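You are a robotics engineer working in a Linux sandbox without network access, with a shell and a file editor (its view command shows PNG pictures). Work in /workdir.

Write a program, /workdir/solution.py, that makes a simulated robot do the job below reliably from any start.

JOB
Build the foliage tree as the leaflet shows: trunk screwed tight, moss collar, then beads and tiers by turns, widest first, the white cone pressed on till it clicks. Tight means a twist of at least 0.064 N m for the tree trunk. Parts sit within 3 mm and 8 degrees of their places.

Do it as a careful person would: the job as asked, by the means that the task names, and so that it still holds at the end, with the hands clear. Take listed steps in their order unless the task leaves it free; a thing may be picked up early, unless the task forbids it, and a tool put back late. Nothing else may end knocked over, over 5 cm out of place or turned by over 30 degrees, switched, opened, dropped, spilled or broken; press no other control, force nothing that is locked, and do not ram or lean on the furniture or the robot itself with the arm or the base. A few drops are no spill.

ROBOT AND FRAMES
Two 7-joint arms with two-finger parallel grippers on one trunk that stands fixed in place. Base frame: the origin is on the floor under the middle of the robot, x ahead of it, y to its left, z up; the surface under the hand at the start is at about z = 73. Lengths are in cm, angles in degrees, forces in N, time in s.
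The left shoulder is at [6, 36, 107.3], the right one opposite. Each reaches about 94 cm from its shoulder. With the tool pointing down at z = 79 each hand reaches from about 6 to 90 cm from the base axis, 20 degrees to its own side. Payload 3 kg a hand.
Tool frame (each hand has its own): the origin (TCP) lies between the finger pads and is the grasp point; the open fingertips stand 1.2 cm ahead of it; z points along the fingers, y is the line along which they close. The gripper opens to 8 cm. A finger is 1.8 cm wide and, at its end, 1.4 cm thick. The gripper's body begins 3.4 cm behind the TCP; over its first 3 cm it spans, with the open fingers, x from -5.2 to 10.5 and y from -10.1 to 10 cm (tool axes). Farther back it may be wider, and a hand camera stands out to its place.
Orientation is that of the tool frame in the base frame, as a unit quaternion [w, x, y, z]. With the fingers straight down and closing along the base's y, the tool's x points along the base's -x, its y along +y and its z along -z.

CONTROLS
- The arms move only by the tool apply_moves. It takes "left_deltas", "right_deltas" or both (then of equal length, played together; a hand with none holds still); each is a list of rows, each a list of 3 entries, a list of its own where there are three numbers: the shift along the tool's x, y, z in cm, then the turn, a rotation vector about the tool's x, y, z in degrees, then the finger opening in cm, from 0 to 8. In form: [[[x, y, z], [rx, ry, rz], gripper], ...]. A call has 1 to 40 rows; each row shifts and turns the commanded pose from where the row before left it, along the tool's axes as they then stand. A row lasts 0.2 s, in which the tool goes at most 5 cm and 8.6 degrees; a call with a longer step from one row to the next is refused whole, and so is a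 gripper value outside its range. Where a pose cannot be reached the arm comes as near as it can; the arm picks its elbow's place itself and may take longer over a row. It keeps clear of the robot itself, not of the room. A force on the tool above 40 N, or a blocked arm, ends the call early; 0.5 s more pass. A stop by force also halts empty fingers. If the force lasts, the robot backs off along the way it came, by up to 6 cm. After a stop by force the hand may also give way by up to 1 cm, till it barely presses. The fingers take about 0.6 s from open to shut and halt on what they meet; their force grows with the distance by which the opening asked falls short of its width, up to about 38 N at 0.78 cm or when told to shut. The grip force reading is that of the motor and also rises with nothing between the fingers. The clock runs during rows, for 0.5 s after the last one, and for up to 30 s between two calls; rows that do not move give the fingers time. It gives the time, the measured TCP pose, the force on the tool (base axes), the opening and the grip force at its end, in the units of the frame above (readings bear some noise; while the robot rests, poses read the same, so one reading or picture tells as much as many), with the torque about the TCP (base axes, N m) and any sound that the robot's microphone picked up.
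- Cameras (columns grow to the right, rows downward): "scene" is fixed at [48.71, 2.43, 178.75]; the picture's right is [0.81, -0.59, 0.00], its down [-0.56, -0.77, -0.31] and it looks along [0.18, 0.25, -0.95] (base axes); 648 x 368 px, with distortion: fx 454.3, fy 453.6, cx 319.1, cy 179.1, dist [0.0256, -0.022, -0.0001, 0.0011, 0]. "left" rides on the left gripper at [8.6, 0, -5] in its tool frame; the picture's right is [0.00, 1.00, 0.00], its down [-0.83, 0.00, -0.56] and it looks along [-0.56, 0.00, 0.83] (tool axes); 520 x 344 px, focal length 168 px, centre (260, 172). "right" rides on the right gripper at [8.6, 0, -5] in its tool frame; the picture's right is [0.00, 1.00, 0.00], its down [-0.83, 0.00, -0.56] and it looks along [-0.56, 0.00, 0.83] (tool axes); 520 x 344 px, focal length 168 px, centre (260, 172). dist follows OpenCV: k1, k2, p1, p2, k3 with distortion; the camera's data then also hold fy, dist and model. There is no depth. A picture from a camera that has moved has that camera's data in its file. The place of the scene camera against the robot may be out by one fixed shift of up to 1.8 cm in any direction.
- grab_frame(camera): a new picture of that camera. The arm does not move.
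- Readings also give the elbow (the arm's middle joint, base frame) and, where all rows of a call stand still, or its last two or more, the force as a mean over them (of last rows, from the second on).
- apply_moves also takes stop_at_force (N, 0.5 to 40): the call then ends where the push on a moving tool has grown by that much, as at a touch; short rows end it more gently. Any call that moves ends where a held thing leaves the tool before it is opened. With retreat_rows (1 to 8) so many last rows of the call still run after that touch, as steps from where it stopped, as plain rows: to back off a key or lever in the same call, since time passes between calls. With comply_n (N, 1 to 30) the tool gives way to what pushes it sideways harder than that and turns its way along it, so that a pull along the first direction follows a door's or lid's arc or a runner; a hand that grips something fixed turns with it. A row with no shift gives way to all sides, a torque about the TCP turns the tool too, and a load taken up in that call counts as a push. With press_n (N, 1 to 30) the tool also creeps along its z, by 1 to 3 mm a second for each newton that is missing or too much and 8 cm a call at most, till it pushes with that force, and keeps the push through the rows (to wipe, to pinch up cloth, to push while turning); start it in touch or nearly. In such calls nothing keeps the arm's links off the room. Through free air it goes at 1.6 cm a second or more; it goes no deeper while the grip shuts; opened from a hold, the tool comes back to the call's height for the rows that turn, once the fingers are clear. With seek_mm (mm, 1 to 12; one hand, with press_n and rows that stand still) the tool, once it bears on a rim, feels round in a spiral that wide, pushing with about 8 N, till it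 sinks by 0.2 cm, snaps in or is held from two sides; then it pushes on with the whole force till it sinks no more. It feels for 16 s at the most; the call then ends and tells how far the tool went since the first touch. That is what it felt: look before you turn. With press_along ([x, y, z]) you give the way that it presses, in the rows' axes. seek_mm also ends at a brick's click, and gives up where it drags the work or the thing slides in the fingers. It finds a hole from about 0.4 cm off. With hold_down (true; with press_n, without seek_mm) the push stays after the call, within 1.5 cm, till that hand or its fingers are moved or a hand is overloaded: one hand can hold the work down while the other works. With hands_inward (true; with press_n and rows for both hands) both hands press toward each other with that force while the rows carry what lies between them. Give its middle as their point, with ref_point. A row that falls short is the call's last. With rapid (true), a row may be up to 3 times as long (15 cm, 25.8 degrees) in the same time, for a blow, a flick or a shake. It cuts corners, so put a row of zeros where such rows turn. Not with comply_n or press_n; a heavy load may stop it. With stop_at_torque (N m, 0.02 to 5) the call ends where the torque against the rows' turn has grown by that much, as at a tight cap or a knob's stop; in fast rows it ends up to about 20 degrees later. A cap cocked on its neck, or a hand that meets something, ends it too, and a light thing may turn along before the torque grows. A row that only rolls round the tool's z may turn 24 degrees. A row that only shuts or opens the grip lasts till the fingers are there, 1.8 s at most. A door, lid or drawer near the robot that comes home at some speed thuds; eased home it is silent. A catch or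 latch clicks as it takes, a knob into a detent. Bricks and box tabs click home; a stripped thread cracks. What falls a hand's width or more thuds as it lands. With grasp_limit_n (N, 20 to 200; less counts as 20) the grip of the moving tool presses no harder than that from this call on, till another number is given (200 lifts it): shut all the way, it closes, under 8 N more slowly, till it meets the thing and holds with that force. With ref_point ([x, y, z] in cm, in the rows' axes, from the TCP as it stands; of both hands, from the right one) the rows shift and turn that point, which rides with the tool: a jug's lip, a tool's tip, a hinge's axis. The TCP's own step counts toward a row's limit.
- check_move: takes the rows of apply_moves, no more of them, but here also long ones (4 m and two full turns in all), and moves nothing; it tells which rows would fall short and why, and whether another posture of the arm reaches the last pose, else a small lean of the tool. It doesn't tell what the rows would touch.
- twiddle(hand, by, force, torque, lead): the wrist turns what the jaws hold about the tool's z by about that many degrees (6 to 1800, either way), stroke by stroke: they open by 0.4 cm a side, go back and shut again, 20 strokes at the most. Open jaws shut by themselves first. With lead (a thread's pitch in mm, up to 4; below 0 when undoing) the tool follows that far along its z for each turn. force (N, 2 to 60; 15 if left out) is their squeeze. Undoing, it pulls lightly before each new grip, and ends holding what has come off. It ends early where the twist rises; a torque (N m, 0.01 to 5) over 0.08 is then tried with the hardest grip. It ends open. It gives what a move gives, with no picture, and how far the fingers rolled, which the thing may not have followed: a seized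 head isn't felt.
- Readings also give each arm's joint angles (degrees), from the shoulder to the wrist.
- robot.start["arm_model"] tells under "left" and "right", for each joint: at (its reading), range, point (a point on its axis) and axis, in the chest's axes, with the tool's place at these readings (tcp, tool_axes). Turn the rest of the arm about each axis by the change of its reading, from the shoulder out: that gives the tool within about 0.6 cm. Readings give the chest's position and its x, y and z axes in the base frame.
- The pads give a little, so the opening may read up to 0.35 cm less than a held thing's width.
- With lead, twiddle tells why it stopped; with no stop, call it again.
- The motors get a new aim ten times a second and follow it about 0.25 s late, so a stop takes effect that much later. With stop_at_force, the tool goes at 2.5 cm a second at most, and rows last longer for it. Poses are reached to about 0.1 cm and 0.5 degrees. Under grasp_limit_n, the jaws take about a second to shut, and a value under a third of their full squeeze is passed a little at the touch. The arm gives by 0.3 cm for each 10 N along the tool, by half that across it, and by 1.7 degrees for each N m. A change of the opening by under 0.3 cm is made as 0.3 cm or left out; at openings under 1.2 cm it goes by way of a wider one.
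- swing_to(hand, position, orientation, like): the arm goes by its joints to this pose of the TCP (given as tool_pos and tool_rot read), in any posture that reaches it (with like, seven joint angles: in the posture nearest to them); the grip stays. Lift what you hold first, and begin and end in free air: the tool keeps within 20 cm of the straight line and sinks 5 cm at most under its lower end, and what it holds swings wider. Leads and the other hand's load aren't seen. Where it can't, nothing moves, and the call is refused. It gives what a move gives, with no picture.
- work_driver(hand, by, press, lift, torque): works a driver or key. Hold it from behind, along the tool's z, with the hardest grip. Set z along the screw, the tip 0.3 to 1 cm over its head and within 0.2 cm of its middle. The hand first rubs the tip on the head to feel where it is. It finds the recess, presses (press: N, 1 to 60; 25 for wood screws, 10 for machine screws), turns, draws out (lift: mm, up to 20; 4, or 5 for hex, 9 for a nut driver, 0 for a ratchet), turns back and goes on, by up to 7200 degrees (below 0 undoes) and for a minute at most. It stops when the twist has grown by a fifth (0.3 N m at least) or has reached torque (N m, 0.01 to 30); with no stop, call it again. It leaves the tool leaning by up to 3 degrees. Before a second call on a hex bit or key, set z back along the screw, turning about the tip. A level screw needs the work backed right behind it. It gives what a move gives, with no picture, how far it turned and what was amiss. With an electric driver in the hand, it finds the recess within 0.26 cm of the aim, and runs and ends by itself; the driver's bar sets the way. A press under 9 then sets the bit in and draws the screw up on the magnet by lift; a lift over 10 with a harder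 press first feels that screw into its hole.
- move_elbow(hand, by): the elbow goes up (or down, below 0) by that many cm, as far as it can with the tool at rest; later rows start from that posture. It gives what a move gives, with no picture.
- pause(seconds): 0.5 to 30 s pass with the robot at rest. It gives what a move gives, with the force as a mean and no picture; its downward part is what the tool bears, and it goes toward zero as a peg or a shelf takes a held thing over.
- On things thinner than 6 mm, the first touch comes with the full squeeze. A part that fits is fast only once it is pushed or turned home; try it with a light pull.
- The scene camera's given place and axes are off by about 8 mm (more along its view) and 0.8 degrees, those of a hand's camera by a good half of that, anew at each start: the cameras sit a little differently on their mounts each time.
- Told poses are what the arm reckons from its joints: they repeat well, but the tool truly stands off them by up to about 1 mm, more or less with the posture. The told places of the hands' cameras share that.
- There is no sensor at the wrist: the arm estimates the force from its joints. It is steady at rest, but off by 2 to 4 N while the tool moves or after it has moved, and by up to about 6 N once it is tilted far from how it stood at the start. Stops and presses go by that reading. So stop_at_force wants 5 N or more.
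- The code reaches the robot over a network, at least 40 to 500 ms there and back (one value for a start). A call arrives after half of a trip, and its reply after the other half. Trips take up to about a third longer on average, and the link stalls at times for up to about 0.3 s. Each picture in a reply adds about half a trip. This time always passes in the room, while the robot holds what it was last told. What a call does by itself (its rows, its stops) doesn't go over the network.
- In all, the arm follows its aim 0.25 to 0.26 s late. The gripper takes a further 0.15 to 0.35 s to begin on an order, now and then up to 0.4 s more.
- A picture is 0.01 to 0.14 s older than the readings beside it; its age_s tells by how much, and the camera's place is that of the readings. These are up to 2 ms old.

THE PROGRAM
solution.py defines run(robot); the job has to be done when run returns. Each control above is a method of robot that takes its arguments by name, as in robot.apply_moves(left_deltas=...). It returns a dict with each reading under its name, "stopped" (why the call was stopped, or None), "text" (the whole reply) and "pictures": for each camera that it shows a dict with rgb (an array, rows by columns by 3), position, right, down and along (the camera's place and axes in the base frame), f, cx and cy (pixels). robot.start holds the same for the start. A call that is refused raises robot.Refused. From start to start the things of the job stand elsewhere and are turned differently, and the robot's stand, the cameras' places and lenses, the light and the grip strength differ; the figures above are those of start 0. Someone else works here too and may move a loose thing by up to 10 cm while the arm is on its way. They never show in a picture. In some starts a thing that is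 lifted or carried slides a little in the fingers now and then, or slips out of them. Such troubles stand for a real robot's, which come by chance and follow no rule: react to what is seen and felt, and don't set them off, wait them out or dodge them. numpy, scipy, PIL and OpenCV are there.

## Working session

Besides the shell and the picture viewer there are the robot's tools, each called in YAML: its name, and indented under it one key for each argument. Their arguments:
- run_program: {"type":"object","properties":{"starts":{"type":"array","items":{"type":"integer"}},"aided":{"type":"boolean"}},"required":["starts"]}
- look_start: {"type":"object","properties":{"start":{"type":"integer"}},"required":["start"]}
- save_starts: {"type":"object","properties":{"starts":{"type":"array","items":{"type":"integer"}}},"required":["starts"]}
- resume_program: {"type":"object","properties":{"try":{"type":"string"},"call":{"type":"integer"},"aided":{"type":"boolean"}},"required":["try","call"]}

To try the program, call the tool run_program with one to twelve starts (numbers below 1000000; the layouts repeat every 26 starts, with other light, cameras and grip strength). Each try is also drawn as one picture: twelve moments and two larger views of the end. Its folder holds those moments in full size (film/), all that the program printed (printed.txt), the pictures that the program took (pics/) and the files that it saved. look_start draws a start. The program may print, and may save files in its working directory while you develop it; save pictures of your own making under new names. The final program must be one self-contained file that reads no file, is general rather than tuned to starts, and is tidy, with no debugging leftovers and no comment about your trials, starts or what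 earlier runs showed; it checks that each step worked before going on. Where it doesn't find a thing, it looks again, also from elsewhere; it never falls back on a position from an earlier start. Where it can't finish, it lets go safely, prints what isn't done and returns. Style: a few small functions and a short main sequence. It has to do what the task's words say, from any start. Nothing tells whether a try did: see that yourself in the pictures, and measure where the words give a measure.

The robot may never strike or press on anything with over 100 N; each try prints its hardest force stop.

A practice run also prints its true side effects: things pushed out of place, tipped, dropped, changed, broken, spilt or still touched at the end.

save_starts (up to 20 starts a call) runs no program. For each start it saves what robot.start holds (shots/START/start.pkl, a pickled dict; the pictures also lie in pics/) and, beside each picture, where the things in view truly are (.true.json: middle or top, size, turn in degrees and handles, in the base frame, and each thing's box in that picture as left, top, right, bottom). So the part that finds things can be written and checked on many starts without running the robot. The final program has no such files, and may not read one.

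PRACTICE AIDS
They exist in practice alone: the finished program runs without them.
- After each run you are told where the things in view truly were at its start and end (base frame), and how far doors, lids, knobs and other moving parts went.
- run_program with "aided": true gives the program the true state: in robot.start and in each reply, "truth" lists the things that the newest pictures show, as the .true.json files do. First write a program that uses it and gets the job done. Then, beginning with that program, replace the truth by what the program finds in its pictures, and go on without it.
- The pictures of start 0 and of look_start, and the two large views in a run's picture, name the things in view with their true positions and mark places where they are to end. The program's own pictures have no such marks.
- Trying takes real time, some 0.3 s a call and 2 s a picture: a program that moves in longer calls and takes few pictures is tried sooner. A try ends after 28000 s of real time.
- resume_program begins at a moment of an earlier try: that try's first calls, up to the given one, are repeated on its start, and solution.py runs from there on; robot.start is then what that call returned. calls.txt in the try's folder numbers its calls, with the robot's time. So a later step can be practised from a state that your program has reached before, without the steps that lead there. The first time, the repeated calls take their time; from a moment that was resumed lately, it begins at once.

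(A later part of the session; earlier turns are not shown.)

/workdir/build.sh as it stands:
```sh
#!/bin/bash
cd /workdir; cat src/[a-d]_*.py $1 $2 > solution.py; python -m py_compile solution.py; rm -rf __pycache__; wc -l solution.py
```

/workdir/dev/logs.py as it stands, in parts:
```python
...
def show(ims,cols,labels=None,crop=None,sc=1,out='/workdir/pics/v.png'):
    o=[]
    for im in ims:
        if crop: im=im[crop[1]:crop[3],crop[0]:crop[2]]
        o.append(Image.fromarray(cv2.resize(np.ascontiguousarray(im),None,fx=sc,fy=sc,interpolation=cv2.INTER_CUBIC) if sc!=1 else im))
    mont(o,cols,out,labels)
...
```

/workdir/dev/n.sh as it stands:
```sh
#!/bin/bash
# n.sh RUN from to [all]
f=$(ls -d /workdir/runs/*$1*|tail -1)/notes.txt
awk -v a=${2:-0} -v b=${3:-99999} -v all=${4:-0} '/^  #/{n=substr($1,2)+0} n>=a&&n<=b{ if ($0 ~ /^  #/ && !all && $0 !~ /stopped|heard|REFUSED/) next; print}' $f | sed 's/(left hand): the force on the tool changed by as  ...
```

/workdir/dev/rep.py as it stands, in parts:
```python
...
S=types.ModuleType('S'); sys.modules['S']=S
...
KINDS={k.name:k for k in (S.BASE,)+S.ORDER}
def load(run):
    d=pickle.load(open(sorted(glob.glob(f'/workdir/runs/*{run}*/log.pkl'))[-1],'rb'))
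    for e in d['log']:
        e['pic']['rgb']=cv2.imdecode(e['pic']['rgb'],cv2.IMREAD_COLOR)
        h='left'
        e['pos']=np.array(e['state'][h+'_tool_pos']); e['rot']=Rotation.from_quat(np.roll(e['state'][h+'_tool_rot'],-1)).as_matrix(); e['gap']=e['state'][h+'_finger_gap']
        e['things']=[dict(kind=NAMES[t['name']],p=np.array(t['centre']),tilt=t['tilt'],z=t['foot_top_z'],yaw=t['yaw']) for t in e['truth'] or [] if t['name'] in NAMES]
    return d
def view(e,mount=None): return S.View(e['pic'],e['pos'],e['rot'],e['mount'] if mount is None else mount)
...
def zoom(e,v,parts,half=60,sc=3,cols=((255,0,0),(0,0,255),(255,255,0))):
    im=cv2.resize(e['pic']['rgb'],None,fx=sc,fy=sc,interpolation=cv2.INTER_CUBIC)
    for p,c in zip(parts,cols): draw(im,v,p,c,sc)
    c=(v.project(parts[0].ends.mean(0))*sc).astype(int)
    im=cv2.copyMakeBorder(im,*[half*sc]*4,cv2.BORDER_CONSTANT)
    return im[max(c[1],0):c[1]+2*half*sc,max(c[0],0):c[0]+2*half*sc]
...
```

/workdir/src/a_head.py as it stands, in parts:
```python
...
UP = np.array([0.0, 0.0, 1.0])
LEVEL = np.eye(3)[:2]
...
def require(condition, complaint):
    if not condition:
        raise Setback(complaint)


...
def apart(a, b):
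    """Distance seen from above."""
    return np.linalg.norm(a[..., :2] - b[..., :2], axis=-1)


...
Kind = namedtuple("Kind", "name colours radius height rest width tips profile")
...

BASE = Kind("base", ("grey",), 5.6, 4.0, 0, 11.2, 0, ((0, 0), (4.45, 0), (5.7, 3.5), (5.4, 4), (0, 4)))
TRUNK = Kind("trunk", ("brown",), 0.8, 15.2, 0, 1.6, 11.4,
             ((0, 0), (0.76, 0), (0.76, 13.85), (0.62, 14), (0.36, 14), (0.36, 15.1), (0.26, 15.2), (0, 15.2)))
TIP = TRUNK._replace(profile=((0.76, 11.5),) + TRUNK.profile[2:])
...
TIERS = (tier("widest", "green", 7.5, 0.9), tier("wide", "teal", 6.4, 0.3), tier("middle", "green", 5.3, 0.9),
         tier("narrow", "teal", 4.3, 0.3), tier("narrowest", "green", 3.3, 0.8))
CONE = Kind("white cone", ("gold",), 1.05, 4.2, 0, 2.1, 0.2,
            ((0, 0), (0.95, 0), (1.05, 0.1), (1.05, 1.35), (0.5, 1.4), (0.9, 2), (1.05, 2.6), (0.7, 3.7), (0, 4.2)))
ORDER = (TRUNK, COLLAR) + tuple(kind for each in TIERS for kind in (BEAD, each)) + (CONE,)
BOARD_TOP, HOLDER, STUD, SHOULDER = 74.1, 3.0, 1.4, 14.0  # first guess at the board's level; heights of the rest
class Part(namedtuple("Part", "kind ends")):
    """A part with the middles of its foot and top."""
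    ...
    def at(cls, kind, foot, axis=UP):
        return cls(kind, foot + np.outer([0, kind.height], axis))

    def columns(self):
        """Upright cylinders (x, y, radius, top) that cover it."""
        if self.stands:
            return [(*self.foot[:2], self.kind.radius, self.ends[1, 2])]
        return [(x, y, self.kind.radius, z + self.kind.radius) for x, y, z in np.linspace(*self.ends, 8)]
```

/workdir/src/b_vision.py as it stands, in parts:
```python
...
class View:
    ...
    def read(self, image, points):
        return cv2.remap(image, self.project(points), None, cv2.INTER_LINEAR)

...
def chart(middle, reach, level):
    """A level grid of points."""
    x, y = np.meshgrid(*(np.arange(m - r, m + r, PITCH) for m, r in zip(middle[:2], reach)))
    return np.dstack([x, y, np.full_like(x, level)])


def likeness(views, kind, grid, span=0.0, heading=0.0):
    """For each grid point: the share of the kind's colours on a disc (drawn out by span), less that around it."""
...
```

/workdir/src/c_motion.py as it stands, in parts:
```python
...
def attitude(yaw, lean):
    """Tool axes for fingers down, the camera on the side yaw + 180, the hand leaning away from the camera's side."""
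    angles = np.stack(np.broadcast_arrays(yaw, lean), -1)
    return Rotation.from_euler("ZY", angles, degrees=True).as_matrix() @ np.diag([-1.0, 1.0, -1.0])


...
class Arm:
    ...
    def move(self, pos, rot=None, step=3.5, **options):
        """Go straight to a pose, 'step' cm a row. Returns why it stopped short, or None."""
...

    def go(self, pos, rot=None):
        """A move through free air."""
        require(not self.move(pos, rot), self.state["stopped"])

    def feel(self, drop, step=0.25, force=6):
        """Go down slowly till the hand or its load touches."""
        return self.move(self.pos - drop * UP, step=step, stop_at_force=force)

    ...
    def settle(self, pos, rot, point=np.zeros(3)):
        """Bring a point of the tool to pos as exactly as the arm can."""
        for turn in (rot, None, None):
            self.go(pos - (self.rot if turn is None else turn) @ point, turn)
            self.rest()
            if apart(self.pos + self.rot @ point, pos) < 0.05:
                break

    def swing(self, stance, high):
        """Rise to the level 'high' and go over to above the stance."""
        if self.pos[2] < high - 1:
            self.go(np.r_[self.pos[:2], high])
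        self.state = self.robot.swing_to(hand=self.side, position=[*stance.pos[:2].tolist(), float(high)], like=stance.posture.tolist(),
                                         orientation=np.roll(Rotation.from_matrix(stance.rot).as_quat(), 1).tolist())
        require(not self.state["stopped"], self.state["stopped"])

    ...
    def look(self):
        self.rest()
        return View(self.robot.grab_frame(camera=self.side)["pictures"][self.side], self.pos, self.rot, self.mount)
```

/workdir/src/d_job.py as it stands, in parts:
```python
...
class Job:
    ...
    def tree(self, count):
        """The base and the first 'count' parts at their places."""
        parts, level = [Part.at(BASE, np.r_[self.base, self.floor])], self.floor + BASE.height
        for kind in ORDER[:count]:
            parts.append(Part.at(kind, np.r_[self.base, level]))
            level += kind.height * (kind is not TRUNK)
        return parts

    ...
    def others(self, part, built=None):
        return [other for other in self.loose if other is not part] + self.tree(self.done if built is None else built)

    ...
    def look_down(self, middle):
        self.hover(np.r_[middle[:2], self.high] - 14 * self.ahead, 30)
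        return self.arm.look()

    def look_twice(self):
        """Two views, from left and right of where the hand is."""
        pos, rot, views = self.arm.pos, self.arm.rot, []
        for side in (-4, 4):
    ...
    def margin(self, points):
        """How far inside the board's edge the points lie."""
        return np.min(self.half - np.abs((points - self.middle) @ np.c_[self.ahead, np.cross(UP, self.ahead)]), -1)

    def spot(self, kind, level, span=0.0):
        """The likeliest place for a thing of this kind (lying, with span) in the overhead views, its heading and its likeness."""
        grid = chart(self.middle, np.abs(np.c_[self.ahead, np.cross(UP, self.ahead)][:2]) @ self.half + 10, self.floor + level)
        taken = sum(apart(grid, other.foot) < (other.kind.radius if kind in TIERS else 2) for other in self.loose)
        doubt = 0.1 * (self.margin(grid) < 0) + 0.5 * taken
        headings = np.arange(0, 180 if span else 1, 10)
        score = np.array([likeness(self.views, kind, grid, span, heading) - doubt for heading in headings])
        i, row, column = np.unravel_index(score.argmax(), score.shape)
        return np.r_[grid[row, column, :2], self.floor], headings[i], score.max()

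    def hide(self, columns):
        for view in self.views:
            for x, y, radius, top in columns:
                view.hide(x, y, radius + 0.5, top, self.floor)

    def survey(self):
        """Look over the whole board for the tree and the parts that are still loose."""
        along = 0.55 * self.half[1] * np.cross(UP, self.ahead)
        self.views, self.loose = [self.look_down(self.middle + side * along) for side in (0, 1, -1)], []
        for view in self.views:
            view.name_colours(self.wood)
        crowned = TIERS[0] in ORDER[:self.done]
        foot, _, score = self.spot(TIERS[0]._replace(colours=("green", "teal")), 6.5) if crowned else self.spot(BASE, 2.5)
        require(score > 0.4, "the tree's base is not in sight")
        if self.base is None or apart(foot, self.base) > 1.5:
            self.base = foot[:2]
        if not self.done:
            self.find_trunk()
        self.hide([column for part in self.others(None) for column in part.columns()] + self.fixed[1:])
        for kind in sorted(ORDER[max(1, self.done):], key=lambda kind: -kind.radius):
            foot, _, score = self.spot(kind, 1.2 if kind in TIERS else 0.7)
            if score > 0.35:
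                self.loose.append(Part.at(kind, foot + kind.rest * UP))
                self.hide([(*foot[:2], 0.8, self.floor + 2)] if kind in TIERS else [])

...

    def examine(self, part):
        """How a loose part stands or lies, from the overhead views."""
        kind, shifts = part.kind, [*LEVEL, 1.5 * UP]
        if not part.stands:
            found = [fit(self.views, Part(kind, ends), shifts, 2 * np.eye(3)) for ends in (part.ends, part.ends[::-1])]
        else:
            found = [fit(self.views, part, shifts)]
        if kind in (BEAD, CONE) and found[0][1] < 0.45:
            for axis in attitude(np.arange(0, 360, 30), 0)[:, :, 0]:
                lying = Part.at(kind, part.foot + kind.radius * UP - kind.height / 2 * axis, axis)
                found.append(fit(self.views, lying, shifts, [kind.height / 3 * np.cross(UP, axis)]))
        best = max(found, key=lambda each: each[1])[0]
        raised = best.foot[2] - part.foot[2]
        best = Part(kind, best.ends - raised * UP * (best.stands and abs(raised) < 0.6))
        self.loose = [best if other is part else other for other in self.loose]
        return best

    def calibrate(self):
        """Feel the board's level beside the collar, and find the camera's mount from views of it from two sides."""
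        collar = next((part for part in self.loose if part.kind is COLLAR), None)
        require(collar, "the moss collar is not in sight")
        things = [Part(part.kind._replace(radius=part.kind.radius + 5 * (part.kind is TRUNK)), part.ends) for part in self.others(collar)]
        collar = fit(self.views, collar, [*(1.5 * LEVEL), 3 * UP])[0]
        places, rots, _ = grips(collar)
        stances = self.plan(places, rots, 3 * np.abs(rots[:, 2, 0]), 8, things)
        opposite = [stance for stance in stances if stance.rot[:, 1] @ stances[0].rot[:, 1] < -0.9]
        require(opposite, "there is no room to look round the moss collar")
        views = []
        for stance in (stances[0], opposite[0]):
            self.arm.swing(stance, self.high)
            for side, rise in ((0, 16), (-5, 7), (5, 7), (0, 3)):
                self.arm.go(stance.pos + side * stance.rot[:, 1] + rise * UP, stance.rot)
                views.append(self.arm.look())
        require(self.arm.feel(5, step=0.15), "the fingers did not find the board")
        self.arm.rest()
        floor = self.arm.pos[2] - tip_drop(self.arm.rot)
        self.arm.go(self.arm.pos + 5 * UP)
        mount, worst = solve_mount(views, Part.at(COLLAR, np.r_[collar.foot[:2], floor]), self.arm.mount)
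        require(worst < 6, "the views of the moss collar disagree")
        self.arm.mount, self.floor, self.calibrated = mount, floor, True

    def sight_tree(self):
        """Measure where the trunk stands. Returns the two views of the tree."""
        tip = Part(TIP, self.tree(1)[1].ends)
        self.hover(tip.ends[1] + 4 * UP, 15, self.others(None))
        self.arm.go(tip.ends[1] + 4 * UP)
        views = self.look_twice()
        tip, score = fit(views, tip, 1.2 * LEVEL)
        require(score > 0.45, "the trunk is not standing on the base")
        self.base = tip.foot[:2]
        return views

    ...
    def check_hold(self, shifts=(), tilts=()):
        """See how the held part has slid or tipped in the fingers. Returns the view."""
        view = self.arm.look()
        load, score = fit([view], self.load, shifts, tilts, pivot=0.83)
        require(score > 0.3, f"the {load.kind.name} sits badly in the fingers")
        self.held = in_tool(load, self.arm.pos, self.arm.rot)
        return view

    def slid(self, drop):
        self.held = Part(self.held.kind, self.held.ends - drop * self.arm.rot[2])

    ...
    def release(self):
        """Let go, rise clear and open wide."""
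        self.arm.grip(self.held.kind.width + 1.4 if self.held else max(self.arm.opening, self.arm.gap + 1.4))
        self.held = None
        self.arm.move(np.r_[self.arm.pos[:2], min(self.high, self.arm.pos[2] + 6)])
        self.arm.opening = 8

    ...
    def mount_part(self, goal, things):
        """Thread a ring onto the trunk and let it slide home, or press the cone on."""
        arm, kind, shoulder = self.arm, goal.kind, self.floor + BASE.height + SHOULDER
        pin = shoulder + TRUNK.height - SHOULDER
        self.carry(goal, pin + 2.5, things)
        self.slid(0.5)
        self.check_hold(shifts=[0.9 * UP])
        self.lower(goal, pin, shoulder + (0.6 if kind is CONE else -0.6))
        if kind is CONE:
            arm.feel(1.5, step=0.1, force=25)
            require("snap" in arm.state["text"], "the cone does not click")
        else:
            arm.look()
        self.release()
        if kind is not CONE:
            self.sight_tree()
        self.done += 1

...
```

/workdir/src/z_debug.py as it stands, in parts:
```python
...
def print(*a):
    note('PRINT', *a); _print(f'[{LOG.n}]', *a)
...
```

```bash
cd /workdir; W=250 dev/n.sh 014_start101 234 268 1 | grep -v pause | cut -c1-170; python - <<'E'
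import sys,time; sys.path.insert(0,'/workdir/dev')
from rep import *
ims=[]
for r in ('014_start101','014_start104'):
    d=load(r); L=d['log']
    for f in [f for f in d['fits'] if 'mount_part/check_hold' in f['tag']][:2]:
        e=L[f['pic']]; v=view(e); k=KINDS[f['kind']]; p=S.Part(k,f['ends'])
        t=min([t for t in e['things'] if t['kind']==k.name],key=lambda t:np.linalg.norm(t['p']-p.foot)); print(t,e['pos'],(t['p']-e['pos'])@e['rot'],(p.ends.mean(0)-e['pos'])@e['rot'])
        ims.append(zoom(e,v,[p,S.Part.at(k,t['p']-[0,0,k.height/2])],half=75,sc=4))
show(ims,2,sc=1)
E
```

```text
FIT take moss collar pic45 score 0.92 foot [67.17 40.01 74.15] moved [0.07 0.02 0.  ] axis [0. 0. 1.] err [-0.03  0.01] top 0.05 tilt 0
  #236 475s apply take [67.19, 40.08, 76.89] gap 6.98 F [0.5, 1.7, 0.5] q [-10, 39, 7, 112, -29, 28, -88] 
  #238 478s apply take [67.1, 39.97, 76.9] gap 6.98 F [1.0, 2.2, 0.3] q [-10, 39, 7, 113, -29, 28, -88] 
  #240 480s apply take [67.25, 40.02, 76.92] gap 6.98 F [1.3, 2.2, 1.5] q [-10, 39, 7, 112, -29, 28, -88] 
  #242 483s apply take [67.23, 40.08, 75.71] gap 6.98 F [2.7, 1.0, 2.0] q [-10, 40, 6, 112, -29, 27, -87] 
  #243 485s apply take [67.22, 40.02, 75.69] gap 5.0 F [1.9, 0.3, 2.7] q [-10, 40, 6, 112, -29, 27, -87] 
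  #244 487s apply mount_part/carry [67.2, 39.96, 103.08] gap 5.0 F [3.3, 0.5, 0.2] q [-16, 12, 15, 110, -15, 56, -101] 
  #245 489s swing mount_part/carry [67.53, 27.51, 103.17] gap 4.97 F [3.0, 3.2, 2.1] q [13, 18, -4, 99, -7, 69, -48] 
  #246 490s apply mount_part/carry [67.53, 27.48, 97.36] gap 4.93 F [2.0, 2.7, -0.3] q [13, 22, -4, 103, -7, 62, -46] 
FIT mount_part/check_hold moss collar pic46 score 0.55 foot [67.54 27.46 96.06] moved [0.   0.   0.73] axis [-0.   -0.01  1.  ] err [-0.26  0.26] top 0.16 tilt 1
  #249 493s apply mount_part/lower [67.54, 27.44, 95.27] gap 4.93 F [1.7, 1.8, 0.1] q [13, 23, -4, 104, -7, 59, -46] 
  #251 497s apply mount_part/lower [67.58, 27.51, 93.69] gap 4.93 F [2.9, 0.8, 3.4] stopped in row 11 touch
  #252 498s apply mount_part/lower [67.72, 27.4, 94.06] gap 4.93 F [4.1, 2.0, 1.1] q [13, 24, -4, 104, -7, 59, -46] 
  #254 501s apply mount_part/lower [67.73, 27.42, 93.86] gap 4.93 F [4.4, 2.3, 2.3] stopped in row 4 touchh
  #255 502s apply mount_part/lower [67.61, 27.61, 94.17] gap 4.93 F [5.0, 1.9, 1.5] q [13, 24, -4, 104, -7, 58, -46] 
  #257 505s apply mount_part/lower [67.56, 27.6, 93.6] gap 4.93 F [0.6, 2.2, 1.3] stopped in row 6 touchh
  #258 506s apply mount_part/lower [67.52, 27.65, 93.95] gap 4.93 F [2.9, 1.0, -0.1] q [13, 24, -3, 105, -7, 58, -46] 
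  #260 508s apply mount_part/lower [67.53, 27.63, 94.04] gap 4.93 F [2.4, 1.4, -0.5] q [13, 24, -3, 105, -7, 58, -46] 
  #262 511s apply mount_part/lower [67.39, 27.58, 93.94] gap 4.93 F [3.3, 2.4, 0.3] q [13, 24, -3, 105, -7, 58, -46] 
  #264 516s apply mount_part/lower [67.37, 27.6, 90.47] gap 4.93 F [2.4, -1.3, 4.0] q [12, 27, -3, 106, -8, 54, -46] 
LOWERED moss collar [67.39 27.58 89.16] goal [67.56 27.44 89.25]
  #267 519s apply mount_part/release [67.37, 27.6, 90.49] gap 6.84 F [2.4, -1.3, 4.0] q [12, 27, -3, 106, -8, 54, -46] heard: thud
  #268 520s apply mount_part/release [67.39, 27.61, 96.53] gap 6.84 F [3.6, 1.6, 0.3] q [12, 22, -3, 104, -7, 61, -46] 
{'kind': 'moss collar', 'p': array([67.8, 27.2, 96.3]), 'tilt': 1, 'z': [95.7, 96.9], 'yaw': -34.0} [67.53 27.48 97.37] [-0.56  0.09  0.99] [-0.16  0.    0.79]
{'kind': 'bead', 'p': array([95.6, 45.5, 96.5]), 'tilt': 0, 'z': [95.9, 97.1], 'yaw': -144.0} [95.36 45.45 97.58] [-0.5  -0.01  0.99] [-0.86 -0.    1.06]
{'kind': 'moss collar', 'p': array([67.6, 27.4, 96.4]), 'tilt': 0, 'z': [95.8, 96.9], 'yaw': -29.0} [67.61 27.38 97.32] [-0.13  0.01  0.91] [-0.19 -0.    0.97]
```

View /workdir/pics/v.png

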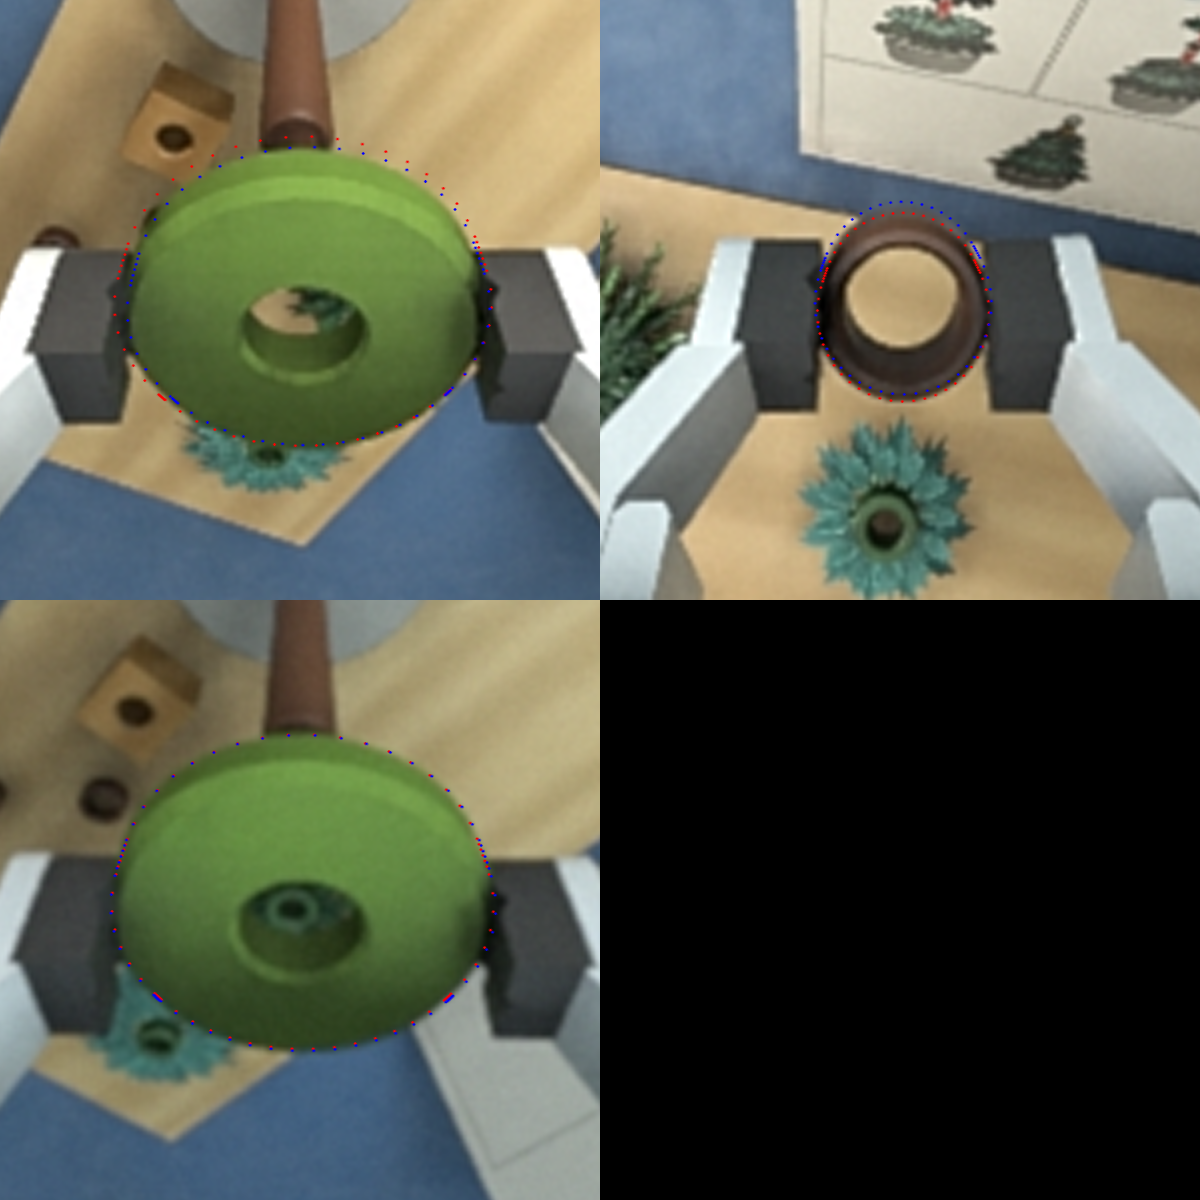

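```bash
cd /workdir; W=200 dev/n.sh 014_start104 85 110 1 | grep -v "pause\|survey/"; W=200 dev/n.sh 014_start104 195 350 | grep -v "examine bead" | head -50
```

```text
FIT relocate/take bead pic20 score 0.64 foot [79.71 21.65 74.1 ] moved [0.01 0.1  0.  ] axis [0. 0. 1.] err [ 0.01 -0.05] top 0.00 tilt 0
  #87 145s apply relocate/take [79.72, 21.63, 76.84] gap 4.16 F [0.4, 0.6, 0.2] q [14, 66, -2, 57, -6, 64, -44] 
  #89 148s apply relocate/take [79.74, 21.66, 75.69] gap 4.16 F [-0.3, 0.0, 1.2] q [14, 68, -2, 56, -6, 63, -44] 
  #90 150s apply relocate/take [79.74, 21.67, 75.68] gap 2.48 F [-0.2, -0.3, 1.2] q [14, 68, -2, 56, -6, 63, -44] 
  #91 152s apply relocate/set_down/carry [79.57, 21.7, 103.09] gap 2.48 F [-0.4, 0.6, -0.4] q [14, 50, -2, 47, -6, 90, -47] 
  #92 155s swing relocate/set_down/carry [64.97, 4.78, 103.18] gap 2.48 F [0.6, 1.8, 0.0] q [17, 21, 15, 98, -17, 59, -105] 
  #93 156s apply relocate/set_down/carry [65.03, 4.8, 93.84] gap 0.0 F [0.2, -0.6, 0.4] q [18, 28, 13, 102, -21, 48, -101] heard: thud | stopped in row 3 (left hand): the held thing left the tool; the
PRINT Setback: stopped in row 3 (left hand): the held thing left the tool; the commanded pose is now the measured one
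  #94 158s apply recover/release [65.02, 4.82, 93.82] gap 3.99 F [0.5, -1.0, 0.2] q [18, 28, 13, 102, -21, 48, -101] 
  #95 159s apply recover/release [65.07, 4.82, 99.82] gap 3.99 F [0.9, 0.1, -0.2] q [17, 23, 15, 100, -19, 55, -104] 
SURVEY done=0 pic23 base(67.8,28.0):0.68 trunk(67.8,15.0):0.69 trunk(68.0,14.5):0.41 widest ti(82.5,57.2):0.53 wide tier(83.3,-2.8):0.64 middle ti(81.5,11.5):0.48 narrow ti(79.5,42.2):0.51 narrowest(6
FIT examine bead pic23 score 0.61 foot [79.7  33.25 73.91] moved [ 0.19  0.01 -0.19] axis [0. 0. 1.] err [-0.   -0.05] top -0.19 tilt 0
CHOOSE bead [79.7  33.25 74.1 ] -> [65.01 -2.64 74.1 ] room 2.9 z [ 0.17  0.   -0.98] q [   2.   30.   -0.   84.   -0.   56. -178.]
  #106 179s swing relocate/take [79.69, 33.23, 103.25] gap 7.99 F [1.0, -0.9, 0.0] q [1, 30, 2, 84, -2, 56, -177] 
  #107 181s apply relocate/take [79.7, 33.21, 80.1] gap 7.99 F [1.8, -1.4, -0.1] q [1, 50, 2, 88, -3, 33, -176] 
FIT relocate/take bead pic24 score 0.58 foot [79.69 33.29 74.1 ] moved [-0.01  0.05  0.  ] axis [0. 0. 1.] err [-0.01 -0.01] top 0.00 tilt 0
  #110 185s apply relocate/take [79.72, 33.34, 76.71] gap 4.19 F [1.4, 0.2, -0.6] q [0, 54, 2, 86, -4, 30, -176] 
SURVEY done=0 pic37 base(67.8,27.7):0.63 trunk(68.3,18.7):0.44 trunk(68.8,15.2):0.33 widest ti(82.8,57.2):0.52 wide tier(83.3,-3.0):0.64 middle ti(81.5,11.5):0.48 narrow ti(79.5,42.2):0.52 narrowest(6
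FIT examine trunk pic37 score 0.34 foot [68.05 17.85 72.09] moved [-0.21 -0.89 -2.02] axis [0. 0. 1.] err [ 0.35 -9.65] top -6.41 tilt 0
CHOOSE trunk [68.05 17.85 72.09] -> [67.57 27.49 77.9 ] room 9.7 z [ 0.  0. -1.] q [  16.   19.    0.   99.    0.   62. -152.]
FIT take trunk pic39 score 0.26 foot [68.67 17.22 72.09] moved [ 0.63 -0.63  0.  ] axis [0. 0. 1.] err [  0.97 -10.28] top -6.41 tilt 0
PRINT Setback: the trunk has gone from its place
SURVEY done=0 pic42 base(67.8,27.7):0.64 trunk(68.3,18.7):0.43 trunk(68.0,17.7):0.34 widest ti(82.8,57.5):0.53 wide tier(83.0,-2.8):0.64 middle ti(81.3,11.5):0.48 narrow ti(79.5,42.2):0.52 narrowest(6
FIT examine trunk pic42 score 0.33 foot [67.96 19.09 72.29] moved [-0.3   0.35 -1.82] axis [0. 0. 1.] err [ 0.26 -8.41] top -6.21 tilt 0
CHOOSE trunk [67.96 19.09 72.29] -> [67.57 27.49 77.9 ] room 9.9 z [ 0.  0. -1.] q [  15.   18.    0.  100.    0.   62. -153.]
FIT take trunk pic44 score 0.24 foot [68.61 18.92 72.29] moved [ 0.66 -0.17  0.  ] axis [0. 0. 1.] err [ 1.01 -8.48] top -6.21 tilt 0
PRINT Setback: the trunk has gone from its place
SURVEY done=0 pic47 base(67.8,27.7):0.63 trunk(67.8,27.7):0.46 trunk(67.8,17.7):0.31 widest ti(82.5,57.2):0.52 wide tier(83.0,-3.0):0.63 middle ti(81.3,11.5):0.49 narrow ti(79.5,42.2):0.52 narrowest(6
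FIT screw_trunk/sight_tree trunk pic49 score 0.67 foot [67.52 27.43 78.1 ] moved [-0.05 -0.06  0.  ] axis [0. 0. 1.] err [-0.08  0.03] top -0.40 tilt 0
  #265 512s twidd screw_trunk [67.62, 27.31, 90.58] gap 2.54 F [0.9, -0.1, 1.1] q [-9, 26, 18, 110, -12, 46, -111] fingers rolled: 162.0 | strokes: 3 | stopped: the twist at the wrist rose to the torq
FIT screw_trunk/sight_tree trunk pic51 score 0.73 foot [67.63 27.36 78.1 ] moved [ 0.11 -0.07  0.  ] axis [0. 0. 1.] err [0.03 0.06] top 0.00 tilt 0
SURVEY done=1 pic54 base(67.8,27.7):0.63 widest ti(82.3,57.2):0.52 wide tier(83.3,-3.0):0.63 middle ti(81.3,11.5):0.49 narrow ti(79.3,42.5):0.51 narrowest(69.3,50.0):0.67 moss coll(67.0,40.0):0.84 bea
FIT examine moss collar pic54 score 0.78 foot [67.14 39.98 74.14] moved [ 0.13 -0.01  0.04] axis [0. 0. 1.] err [-0.06 -0.02] top 0.04 tilt 0
CHOOSE moss collar [67.14 39.98 74.1 ] -> [67.63 27.36 89.2 ] room 3.5 z [ 0.05  0.17 -0.98] q [ -16.   12.   15.  111.  -15.   56. -101.]
FIT take moss collar pic55 score 0.90 foot [67.21 39.98 74.1 ] moved [0.06 0.01 0.  ] axis [0. 0. 1.] err [ 0.01 -0.02] top 0.00 tilt 0
FIT mount_part/check_hold moss collar pic56 score 0.74 foot [67.62 27.36 95.83] moved [0.   0.   0.53] axis [-0.  0.  1.] err [ 0.02 -0.04] top -0.07 tilt 0
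LOWERED moss collar [67.59 27.39 89.3 ] goal [67.63 27.36 89.2 ]
FIT mount_part/sight_tree trunk pic59 score 0.74 foot [67.64 27.36 78.1 ] moved [ 0.01 -0.    0.  ] axis [0. 0. 1.] err [0.04 0.06] top 0.00 tilt 0
SURVEY done=2 pic62 base(95.3,45.0):0.44 widest ti(82.5,57.2):0.51 wide tier(83.0,-3.0):0.63 middle ti(81.3,11.2):0.49 narrow ti(79.5,42.2):0.51 narrowest(69.5,49.7):0.59 bead(65.0,-2.5):0.70 bead(65.
CHOOSE bead [65.04 57.31 74.1 ] -> [95.26 44.99 89.2 ] None
CHOOSE bead [70.12  8.93 74.1 ] -> [95.26 44.99 89.2 ] None
CHOOSE bead [72.09  2.92 74.1 ] -> [95.26 44.99 89.2 ] None
CHOOSE bead [65.    4.66 74.1 ] -> [95.26 44.99 89.2 ] None
CHOOSE bead [64.86 -2.65 74.1 ] -> [95.26 44.99 89.2 ] None
CHOOSE bead [64.86 -2.65 74.1 ] -> [65.01 36.36 74.1 ] room 3.3 z [ 0.28 -0.2  -0.94] q [  32.   20.    1.  104.    1.   36. -183.]
FIT relocate/take bead pic63 score 0.55 foot [65.01 -2.59 74.1 ] moved [0.16 0.07 0.  ] axis [0. 0. 1.] err [0.01 0.01] top 0.00 tilt 0
  #339 628s apply relocate/set_down [65.0, 36.26, 75.72] gap 2.48 F [1.5, -1.0, 0.7] stopped in row 19 touch
SURVEY done=2 pic66 base(95.3,45.2):0.44 widest ti(82.8,57.5):0.51 wide tier(83.0,-3.0):0.63 middle ti(81.3,11.2):0.46 narrow ti(79.3,42.2):0.51 narrowest(69.5,50.0):0.59 bead(65.0,4.7):0.62 bead(72.0
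CHOOSE bead [65.07 57.29 74.1 ] -> [95.26 44.99 89.2 ] None
CHOOSE bead [70.12  8.9  74.1 ] -> [95.26 44.99 89.2 ] None
CHOOSE bead [72.13  2.91 74.1 ] -> [95.26 44.99 89.2 ] None
CHOOSE bead [65.02  4.62 74.1 ] -> [95.26 44.99 89.2 ] None
CHOOSE bead [65.02  4.62 74.1 ] -> [65.01 36.36 74.1 ] room 4.6 z [ 0.23  0.25 -0.94] q [ 28.  21.   5.  97. -25.  61. -87.]
```

```bash
cd /workdir; python - <<'E'
s=open('src/c_motion.py').read()
s=s.replace('''    def go(self, pos, rot=None):
        """A move through free air."""
        require(not self.move(pos, rot), self.state["stopped"])
''','''    def go(self, pos, rot=None):
        """A move among the things, which ends at any touch."""
        require(not self.move(pos, rot, stop_at_force=12), self.state["stopped"])

    def rise(self, level):
        require(self.pos[2] > level - 1 or not self.move(np.r_[self.pos[:2], level]), self.state["stopped"])
''')
s=s.replace('''        if self.pos[2] < high - 1:
            self.go(np.r_[self.pos[:2], high])
''','''        self.rise(high)
''')
s=s.replace('''        for turn in (rot, None, None):''','''        for turn in (rot, None):''').replace("pos) < 0.05:","pos) < 0.07:")
open('src/c_motion.py','w').write(s)

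s=open('src/d_job.py').read()
a=s.index("    def spot(self"); b=s.index("    def hide(self")
s=s[:a]+'''    def spot(self, kind, levels, span=0.0, near=None):
        """The likeliest place for a thing of this kind (lying, with span) in the overhead views, its heading and its likeness."""
        grid = chart(self.middle, np.abs(np.c_[self.ahead, np.cross(UP, self.ahead)][:2]) @ self.half + 8, self.floor)
        taken = sum(apart(grid, other.foot) < (other.kind.radius if kind in TIERS else 2) for other in self.loose)
        doubt = 0.2 * (self.margin(grid) < 0) + 0.5 * taken + (near is not None and apart(grid, near) > 11)
        headings = np.arange(0, 180 if span else 1, 10)
        score = np.mean([[likeness(self.views, kind, grid + level * UP, span, heading) - doubt
                          for heading in headings] for level in levels], 0)
        i, row, column = np.unravel_index(score.argmax(), score.shape)
        return grid[row, column], headings[i], score.max()

'''+s[b:]
a=s.index("        crowned = TIERS[0]"); b=s.index("    def examine(self")
s=s[:a]+'''        crown, level = (CROWN, 6.5) if TIERS[0] in ORDER[:self.done] else (BASE, 3.7)
        foot, _, score = self.spot(crown, [level], near=self.base)
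        require(score > 0.4, "the tree's base is not in sight")
        if self.base is None or apart(foot, self.base) > 1.5:
            self.base = foot[:2]
        if not self.done:
            self.find_trunk()
        self.hide([column for part in self.others(None) for column in part.columns()] + self.fixed[1:])
        for kind in sorted(ORDER[max(1, self.done):], key=lambda kind: -kind.radius):
            foot, _, score = self.spot(kind, [1.2 if kind in TIERS else 0.7])
            if score > 0.33:
                self.loose.append(Part.at(kind, foot + kind.rest * UP))
                self.hide([(*foot[:2], 0.8, self.floor + 2)] if kind in TIERS else [])

    def find_trunk(self):
        """The trunk stands in its holder or on the base, or else it lies somewhere."""
        foot = self.spot(TRUNK, range(5, 15))[0]
        upright = Part.at(TRUNK, foot + (BASE.height + 0.4) * UP * (apart(foot, self.base) < 2))
        trunk, score = fit(self.views, upright, 1.5 * LEVEL)
        if score < 0.45:
            middle, heading, _ = self.spot(TRUNK, [1, 2.5], span=7)
            axis = attitude(heading, 0)[:, 0]
            lying = (Part.at(TRUNK, middle + 2 * UP - TRUNK.height / 2 * way, way) for way in (axis, -axis))
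            trunk, score = max((fit(self.views, part, 1.5 * np.eye(3), 4 * np.eye(3)) for part in lying), key=lambda each: each[1])
        require(score > 0.4, "the trunk is not in sight")
        if self.holder is None and trunk.stands:
            self.holder, self.fixed = foot, self.fixed + [(*foot[:2], 3, self.floor + HOLDER)]
        self.loose.append(trunk)

'''+s[b:]
s=s.replace('''        if not part.stands:
            found = [fit(self.views, Part(kind, ends), shifts, 2 * np.eye(3)) for ends in (part.ends, part.ends[::-1])]
        else:
            found = [fit(self.views, part, shifts)]
''','''        if kind is TRUNK:
            return part
        found = [fit(self.views, part, shifts)]
''')
s=s.replace('''        self.slid(0.5)
        self.check_hold(shifts=[0.9 * UP])
''','''        self.slid(0.4)
        self.check_hold(shifts=[0.9 * UP, 0.6 * np.cross(UP, arm.rot[:, 1])])
''')
s=s.replace('''            arm.look()
        self.release()
        if kind is not CONE:
            self.sight_tree()
''','''            fit([arm.look()], Part(TIP, self.tree(1)[1].ends), 0.4 * LEVEL)
        self.release()
        fit(self.sight_tree(), self.seat, [1.5 * UP])
''')
s=s.replace('''        require(score > 0.45, "the trunk is not standing on the base")
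        self.base = tip.foot[:2]
''','''        if self.done < len(ORDER) - 1:
            require(score > 0.45, "the trunk is not standing on the base")
            self.base = tip.foot[:2]
''')
s=s.replace("self.arm.go(self.arm.pos + 5 * UP)","self.arm.rise(self.arm.pos[2] + 5)")
open('src/d_job.py','w').write(s)
s=open('src/a_head.py').read()
s=s.replace('BASE = Kind("base", ("grey",),','BASE = Kind("base", ("grey", "lime", "brown"),')
s=s.replace('''CONE = Kind(''','''CROWN = TIERS[0]._replace(colours=("green", "teal", "brown"))
CONE = Kind(''')
open('src/a_head.py','w').write(s)
E
./build.sh src/z_debug.py
cat > dev/t3.py <<'E'
import sys,time; sys.path.insert(0,'/workdir/dev')
from rep import *
_f=S.fit
def fit(v,p,*a,**k):
    r=_f(v,p,*a,**k); print('   fit',p.kind.name,r[0].foot,r[0].axis,'%.2f'%r[1]); return r
S.fit=fit
for r,idx in (('014_start104',(15,37,42,47,54,62)),('014_start101',(4,37,52)),('013_start101',(37,)),('013_start104',(44,))):
    d=load(r)
    for i in idx:
        while 'survey' not in d['log'][i]['tag'] or 'survey' not in d['log'][i-2]['tag']: i+=1
        t=time.time()
        try: survey(d,i)
        except S.Setback as e: print(e)
        print('  true',r,i,[(t['p'],t['tilt']) for t in d['log'][i-2]['things'] if t['kind']=='trunk'],'%.1fs'%(time.time()-t))
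E
python dev/t3.py | cut -c1-200
```

```text
877 solution.py
   fit trunk [67.65 15.79 74.1 ] [0. 0. 1.] 0.57
base(67.7,27.8):0.86 trunk(67.7,15.8):0.58 widest ti(82.7,57.2):0.52 wide tier(83.2,-3.0):0.64 middle ti(82.0,11.2):0.51 narrow ti(79.5,42.5):0.52 narrowest(69.5,49.8):0.69 moss coll(67.2,40.0):0.87 b
  true 014_start104 15 [(array([67.7, 16. , 81.7]), 0)] 0.8s
   fit trunk [67.71 27.52 78.5 ] [0. 0. 1.] 0.65
base(67.7,27.8):0.80 trunk(68.0,27.8):0.38 widest ti(82.7,57.2):0.53 wide tier(83.2,-3.0):0.64 middle ti(81.2,11.5):0.48 narrow ti(79.5,42.2):0.52 narrowest(69.5,49.8):0.67 moss coll(67.2,40.0):0.85 b
  true 014_start104 37 [(array([67.7, 27.5, 86.1]), 0)] 0.8s
   fit trunk [67.69 27.54 78.5 ] [0. 0. 1.] 0.67
base(67.7,27.8):0.80 trunk(68.0,27.8):0.39 widest ti(83.0,57.5):0.53 wide tier(83.0,-2.8):0.64 middle ti(81.5,11.5):0.48 narrow ti(79.5,42.2):0.52 narrowest(69.5,50.0):0.66 moss coll(67.2,40.0):0.85 b
  true 014_start104 42 [(array([67.7, 27.5, 86.1]), 0)] 0.8s
   fit trunk [67.56 27.49 78.5 ] [0. 0. 1.] 0.66
base(67.7,27.5):0.80 trunk(67.7,27.8):0.41 widest ti(82.5,57.2):0.52 wide tier(83.0,-3.0):0.63 middle ti(81.5,11.5):0.49 narrow ti(79.2,42.2):0.52 narrowest(69.5,50.0):0.66 moss coll(67.2,40.0):0.85 b
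  true 014_start104 47 [(array([67.6, 27.4, 86.1]), 0)] 0.8s
base(67.7,27.5):0.80 widest ti(82.2,57.2):0.52 wide tier(83.2,-3.0):0.63 middle ti(81.2,11.5):0.49 narrow ti(79.2,42.5):0.51 narrowest(69.2,50.0):0.67 moss coll(67.2,40.0):0.85 bead(65.0,4.8):0.70 bea
  true 014_start104 54 [(array([67.6, 27.3, 85.7]), 0)] 0.5s
base(67.7,27.5):0.72 widest ti(82.5,57.2):0.52 wide tier(83.0,-3.0):0.63 middle ti(81.2,11.2):0.49 narrow ti(79.5,42.2):0.51 narrowest(69.5,49.8):0.66 bead(65.0,-2.5):0.71 bead(65.0,4.8):0.66 bead(72.
  true 014_start104 62 [(array([67.6, 27.3, 85.7]), 0)] 0.5s
   fit trunk [67.79 15.95 74.1 ] [0. 0. 1.] 0.60
base(68.0,27.8):0.85 trunk(68.0,15.5):0.62 widest ti(82.5,57.2):0.53 wide tier(83.7,-2.5):0.67 middle ti(81.7,11.8):0.45 narrow ti(79.5,42.5):0.50 narrowest(69.5,50.0):0.63 moss coll(67.2,40.0):0.86 b
  true 014_start101 4 [(array([67.7, 16. , 81.7]), 0)] 0.8s
   fit trunk [67.63 27.55 78.55] [0. 0. 1.] 0.67
base(67.7,27.8):0.78 trunk(67.7,27.8):0.53 widest ti(82.5,57.2):0.53 wide tier(83.7,-3.0):0.66 middle ti(81.7,11.5):0.48 narrow ti(79.5,42.2):0.49 narrowest(69.5,50.0):0.63 moss coll(67.2,40.0):0.87 b
  true 014_start101 37 [(array([67.7, 27.5, 86.1]), 0)] 0.7s
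base(67.7,27.5):0.72 widest ti(82.5,57.2):0.52 wide tier(83.5,-3.0):0.66 middle ti(81.5,11.5):0.43 narrow ti(79.2,42.5):0.50 narrowest(69.2,50.0):0.60 bead(65.5,4.8):0.58 bead(72.2,3.0):0.57 bead(65.2
  true 014_start101 52 [(array([67.6, 27.4, 85.7]), 0)] 0.5s
   fit trunk [69.87 27.73 74.15] [0. 0. 1.] 0.38
   fit trunk [81.88 29.35 75.  ] [-0.92 -0.13  0.36] 0.60
   fit trunk [71.27 27.94 79.74] [ 0.91  0.12 -0.41] 0.70
base(67.7,27.8):0.77 trunk(70.5,28.0):0.29 trunk(76.5,28.8):0.32 widest ti(82.2,57.2):0.52 wide tier(83.7,-2.8):0.66 middle ti(81.5,11.5):0.44 narrow ti(79.5,42.5):0.50 narrowest(69.5,49.8):0.63 moss 
  true 013_start101 37 [(array([76.2, 28.5, 77.5]), 114)] 1.5s
   fit trunk [65.74  4.39 74.11] [0. 0. 1.] 0.36
   fit trunk [65.36 10.45 79.13] [-0.04 -0.95 -0.3 ] 0.31
   fit trunk [64.92 -3.39 74.93] [0.01 0.96 0.28] 0.32
the trunk is not in sight
  true 013_start104 46 [(array([28.8, -6.4,  0.8]), 90)] 1.1s
```

run_program:
  starts: [101,104,105,106]
  aided: true

```text
start 101: the program ran to its end; ended at 2656 s after 1398 calls; force stops 0; side effects: none; picture: runs/015_start101/film.png
truly, at the start (base frame, cm): moss collar middle [67.2, 40.0, 74.6], turned -90.0 degrees; spacer bead middle [79.7, 33.3, 74.7], turned -90.0 degrees; widest tier middle [82.7, 58.0, 75.2], turned -90.0 degrees; spacer bead middle [79.6, 27.5, 74.7], turned -90.0 degrees; wide tier middle [83.7, -3.5, 74.9], turned -90.0 degrees; spacer bead middle [79.7, 21.7, 74.7], turned -90.0 degrees; middle tier middle [81.7, 11.3, 75.2], turned -90.0 degrees; spacer bead middle [70.2, 9.0, 74.7], turned -90.0 degrees; narrow tier middle [79.7, 42.7, 74.9], turned -90.0 degrees; spacer bead middle [72.3, 3.0, 74.7], turned -90.0 degrees; narrowest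 tier middle [69.2, 50.0, 75.2], turned -90.0 degrees; tree trunk middle [67.7, 16.0, 81.7], turned -90.0 degrees; white cone topper middle [85.4, 30.5, 76.2], turned -90.0 degrees; concrete tree base middle [67.7, 27.5, 76.8], turned -90.0 degrees
truly, at the end (base frame, cm): moss collar middle [67.8, 27.4, 78.6], turned 43.0 degrees; widest tier middle [67.7, 27.5, 80.5], turned -113.0 degrees; wide tier middle [67.7, 27.5, 83.4], turned -18.0 degrees; middle tier middle [67.7, 27.5, 85.7], turned -72.0 degrees; narrow tier middle [67.8, 27.5, 88.6], turned 165.0 degrees; narrowest tier middle [67.8, 27.5, 90.9], turned 2.0 degrees; white cone topper middle [67.8, 27.5, 94.4], turned 158.0 degrees; concrete tree base middle [67.8, 27.5, 76.8], turned -92.0 degrees
[46] Setback: the moss collar has gone from its place
[608] Setback: stopped in row 8 (left hand): the held thing left the tool; the commanded pose is now the measured one
[883] Setback: the white cone does not go on
[980] Setback: the white cone does not go on
[1077] Setback: the white cone does not go on
[1170] Setback: the white cone does not go on
[1263] Setback: the white cone does not go on
[1350] Setback: the white cone does not go on
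[1398] The tree is built.

start 104: the program ran to its end; ended at 766 s after 295 calls; force stops 0; side effects: none; picture: runs/015_start104/film.png
truly, at the start (base frame, cm): moss collar middle [67.2, 40.0, 74.6], turned -90.0 degrees; spacer bead middle [79.7, 33.3, 74.7], turned -90.0 degrees; widest tier middle [82.7, 58.0, 75.2], turned -90.0 degrees; spacer bead middle [79.6, 27.5, 74.7], turned -90.0 degrees; wide tier middle [83.7, -3.5, 74.9], turned -90.0 degrees; spacer bead middle [79.7, 21.7, 74.7], turned -90.0 degrees; middle tier middle [81.7, 11.3, 75.2], turned -90.0 degrees; spacer bead middle [70.2, 9.0, 74.7], turned -90.0 degrees; narrow tier middle [79.7, 42.7, 74.9], turned -90.0 degrees; spacer bead middle [72.3, 3.0, 74.7], turned -90.0 degrees; narrowest tier middle [69.2, 50.0, 75.2], turned -90.0 degrees; tree trunk middle [67.7, 16.0, 81.7], turned -90.0 degrees; white cone topper middle [85.4, 30.5, 76.2], turned -90.0 degrees; concrete tree base middle [67.7, 27.5, 76.8], turned -90.0 degrees
truly, at the end (base frame, cm): moss collar middle [67.2, 40.0, 74.6], turned -90.0 degrees; spacer bead middle [65.0, -2.9, 74.7], turned -77.0 degrees; widest tier middle [82.7, 58.0, 75.2], turned -90.0 degrees; spacer bead middle [65.2, 4.8, 74.7], turned -37.0 degrees; wide tier middle [83.7, -3.5, 74.9], turned -90.0 degrees; spacer bead middle [65.0, 57.4, 74.7], turned -72.0 degrees; middle tier middle [81.8, 11.3, 75.2], turned -90.0 degrees; spacer bead middle [70.2, 9.0, 74.7], turned -90.0 degrees; narrow tier middle [79.7, 42.7, 74.9], turned -90.0 degrees; spacer bead middle [72.3, 3.0, 74.7], turned -90.0 degrees; narrowest tier middle [69.2, 50.0, 75.2], turned -90.0 degrees; tree trunk middle [76.4,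 19.8, 74.9], turned 178.0 degrees; white cone topper middle [69.5, 62.0, 76.2], turned 42.0 degrees; concrete tree base middle [67.7, 27.5, 76.8], turned -90.0 degrees
[212] Setback: the trunk does not get tight
[247] Setback: the trunk is out of the hand's reach
[258] Setback: the trunk is out of the hand's reach
[269] Setback: the trunk is out of the hand's reach
[280] Setback: the trunk is out of the hand's reach
[291] Setback: the trunk is out of the hand's reach
[295] Not done (the trunk is out of the hand's reach): trunk, moss collar, bead, widest tier, bead, wide tier, bead, middle tier, bead, narrow tier, bead, narrowest tier, white cone.

start 105: the program ran to its end; ended at 1612 s after 882 calls; force stops 0; side effects: none; picture: runs/015_start105/film.png
truly, at the start (base frame, cm): moss collar middle [67.2, 40.0, 74.6], turned -90.0 degrees; spacer bead middle [79.7, 33.3, 74.7], turned -90.0 degrees; widest tier middle [82.7, 58.0, 75.2], turned -90.0 degrees; spacer bead middle [79.6, 27.5, 74.7], turned -90.0 degrees; wide tier middle [83.7, -3.5, 74.9], turned -90.0 degrees; spacer bead middle [79.7, 21.7, 74.7], turned -90.0 degrees; middle tier middle [81.7, 11.3, 75.2], turned -90.0 degrees; spacer bead middle [70.2, 9.0, 74.7], turned -90.0 degrees; narrow tier middle [79.7, 42.7, 74.9], turned -90.0 degrees; spacer bead middle [72.3, 3.0, 74.7], turned -90.0 degrees; narrowest tier middle [69.2, 50.0, 75.2], turned -90.0 degrees; tree trunk middle [67.7, 16.0, 81.7], turned -90.0 degrees; white cone topper middle [85.4, 30.5, 76.2], turned -90.0 degrees; concrete tree base middle [67.7, 27.5, 76.8], turned -90.0 degrees
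truly, at the end (base frame, cm): moss collar middle [67.7, 27.4, 78.6], turned -20.0 degrees; widest tier middle [67.6, 27.5, 80.5], turned -111.0 degrees; wide tier middle [67.6, 27.5, 83.4], turned -17.0 degrees; middle tier middle [67.6, 27.5, 85.7], turned -64.0 degrees; narrow tier middle [67.7, 27.5, 88.6], turned 160.0 degrees; narrowest tier middle [67.7, 27.5, 90.9], turned -3.0 degrees; white cone topper middle [67.7, 27.5, 94.4], turned 68.0 degrees; concrete tree base middle [67.7, 27.5, 76.8], turned -91.0 degrees
[433] Setback: the fingers landed on something by the wide tier
[834] Setback: the white cone does not go on
[882] The tree is built.

start 106: the program ran to its end; ended at 1713 s after 930 calls; force stops 0; side effects: none; picture: runs/015_start106/film.png
truly, at the start (base frame, cm): moss collar middle [67.2, 40.0, 74.6], turned -90.0 degrees; spacer bead middle [79.7, 33.3, 74.7], turned -90.0 degrees; widest tier middle [82.7, 58.0, 75.2], turned -90.0 degrees; spacer bead middle [79.6, 27.5, 74.7], turned -90.0 degrees; wide tier middle [83.7, -3.5, 74.9], turned -90.0 degrees; spacer bead middle [79.7, 21.7, 74.7], turned -90.0 degrees; middle tier middle [81.7, 11.3, 75.2], turned -90.0 degrees; spacer bead middle [70.2, 9.0, 74.7], turned -90.0 degrees; narrow tier middle [79.7, 42.7, 74.9], turned -90.0 degrees; spacer bead middle [72.3, 3.0, 74.7], turned -90.0 degrees; narrowest tier middle [69.2, 50.0, 75.2], turned -90.0 degrees; tree trunk middle [67.7, 16.0, 81.7], turned -90.0 degrees; white cone topper middle [85.4, 30.5, 76.2], turned -90.0 degrees; concrete tree base middle [67.7, 27.5, 76.8], turned -90.0 degrees
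truly, at the end (base frame, cm): moss collar middle [67.7, 27.4, 78.6], turned -16.0 degrees; widest tier middle [67.8, 27.4, 80.5], turned -34.0 degrees; wide tier middle [67.8, 27.5, 83.4], turned -14.0 degrees; middle tier middle [67.7, 27.5, 85.7], turned -95.0 degrees; narrow tier middle [67.7, 27.5, 88.6], turned 161.0 degrees; narrowest tier middle [67.7, 27.4, 90.9], turned -2.0 degrees; white cone topper middle [67.8, 27.5, 94.4], turned 166.0 degrees; concrete tree base middle [67.8, 27.5, 76.8], turned -90.0 degrees
[293] Setback: the fingers missed the widest tier
[681] Setback: the fingers landed on something by the white cone
[700] Setback: the fingers landed on something by the white cone
[793] Setback: the white cone does not go on
[880] Setback: the white cone does not go on
[930] The tree is built.
```

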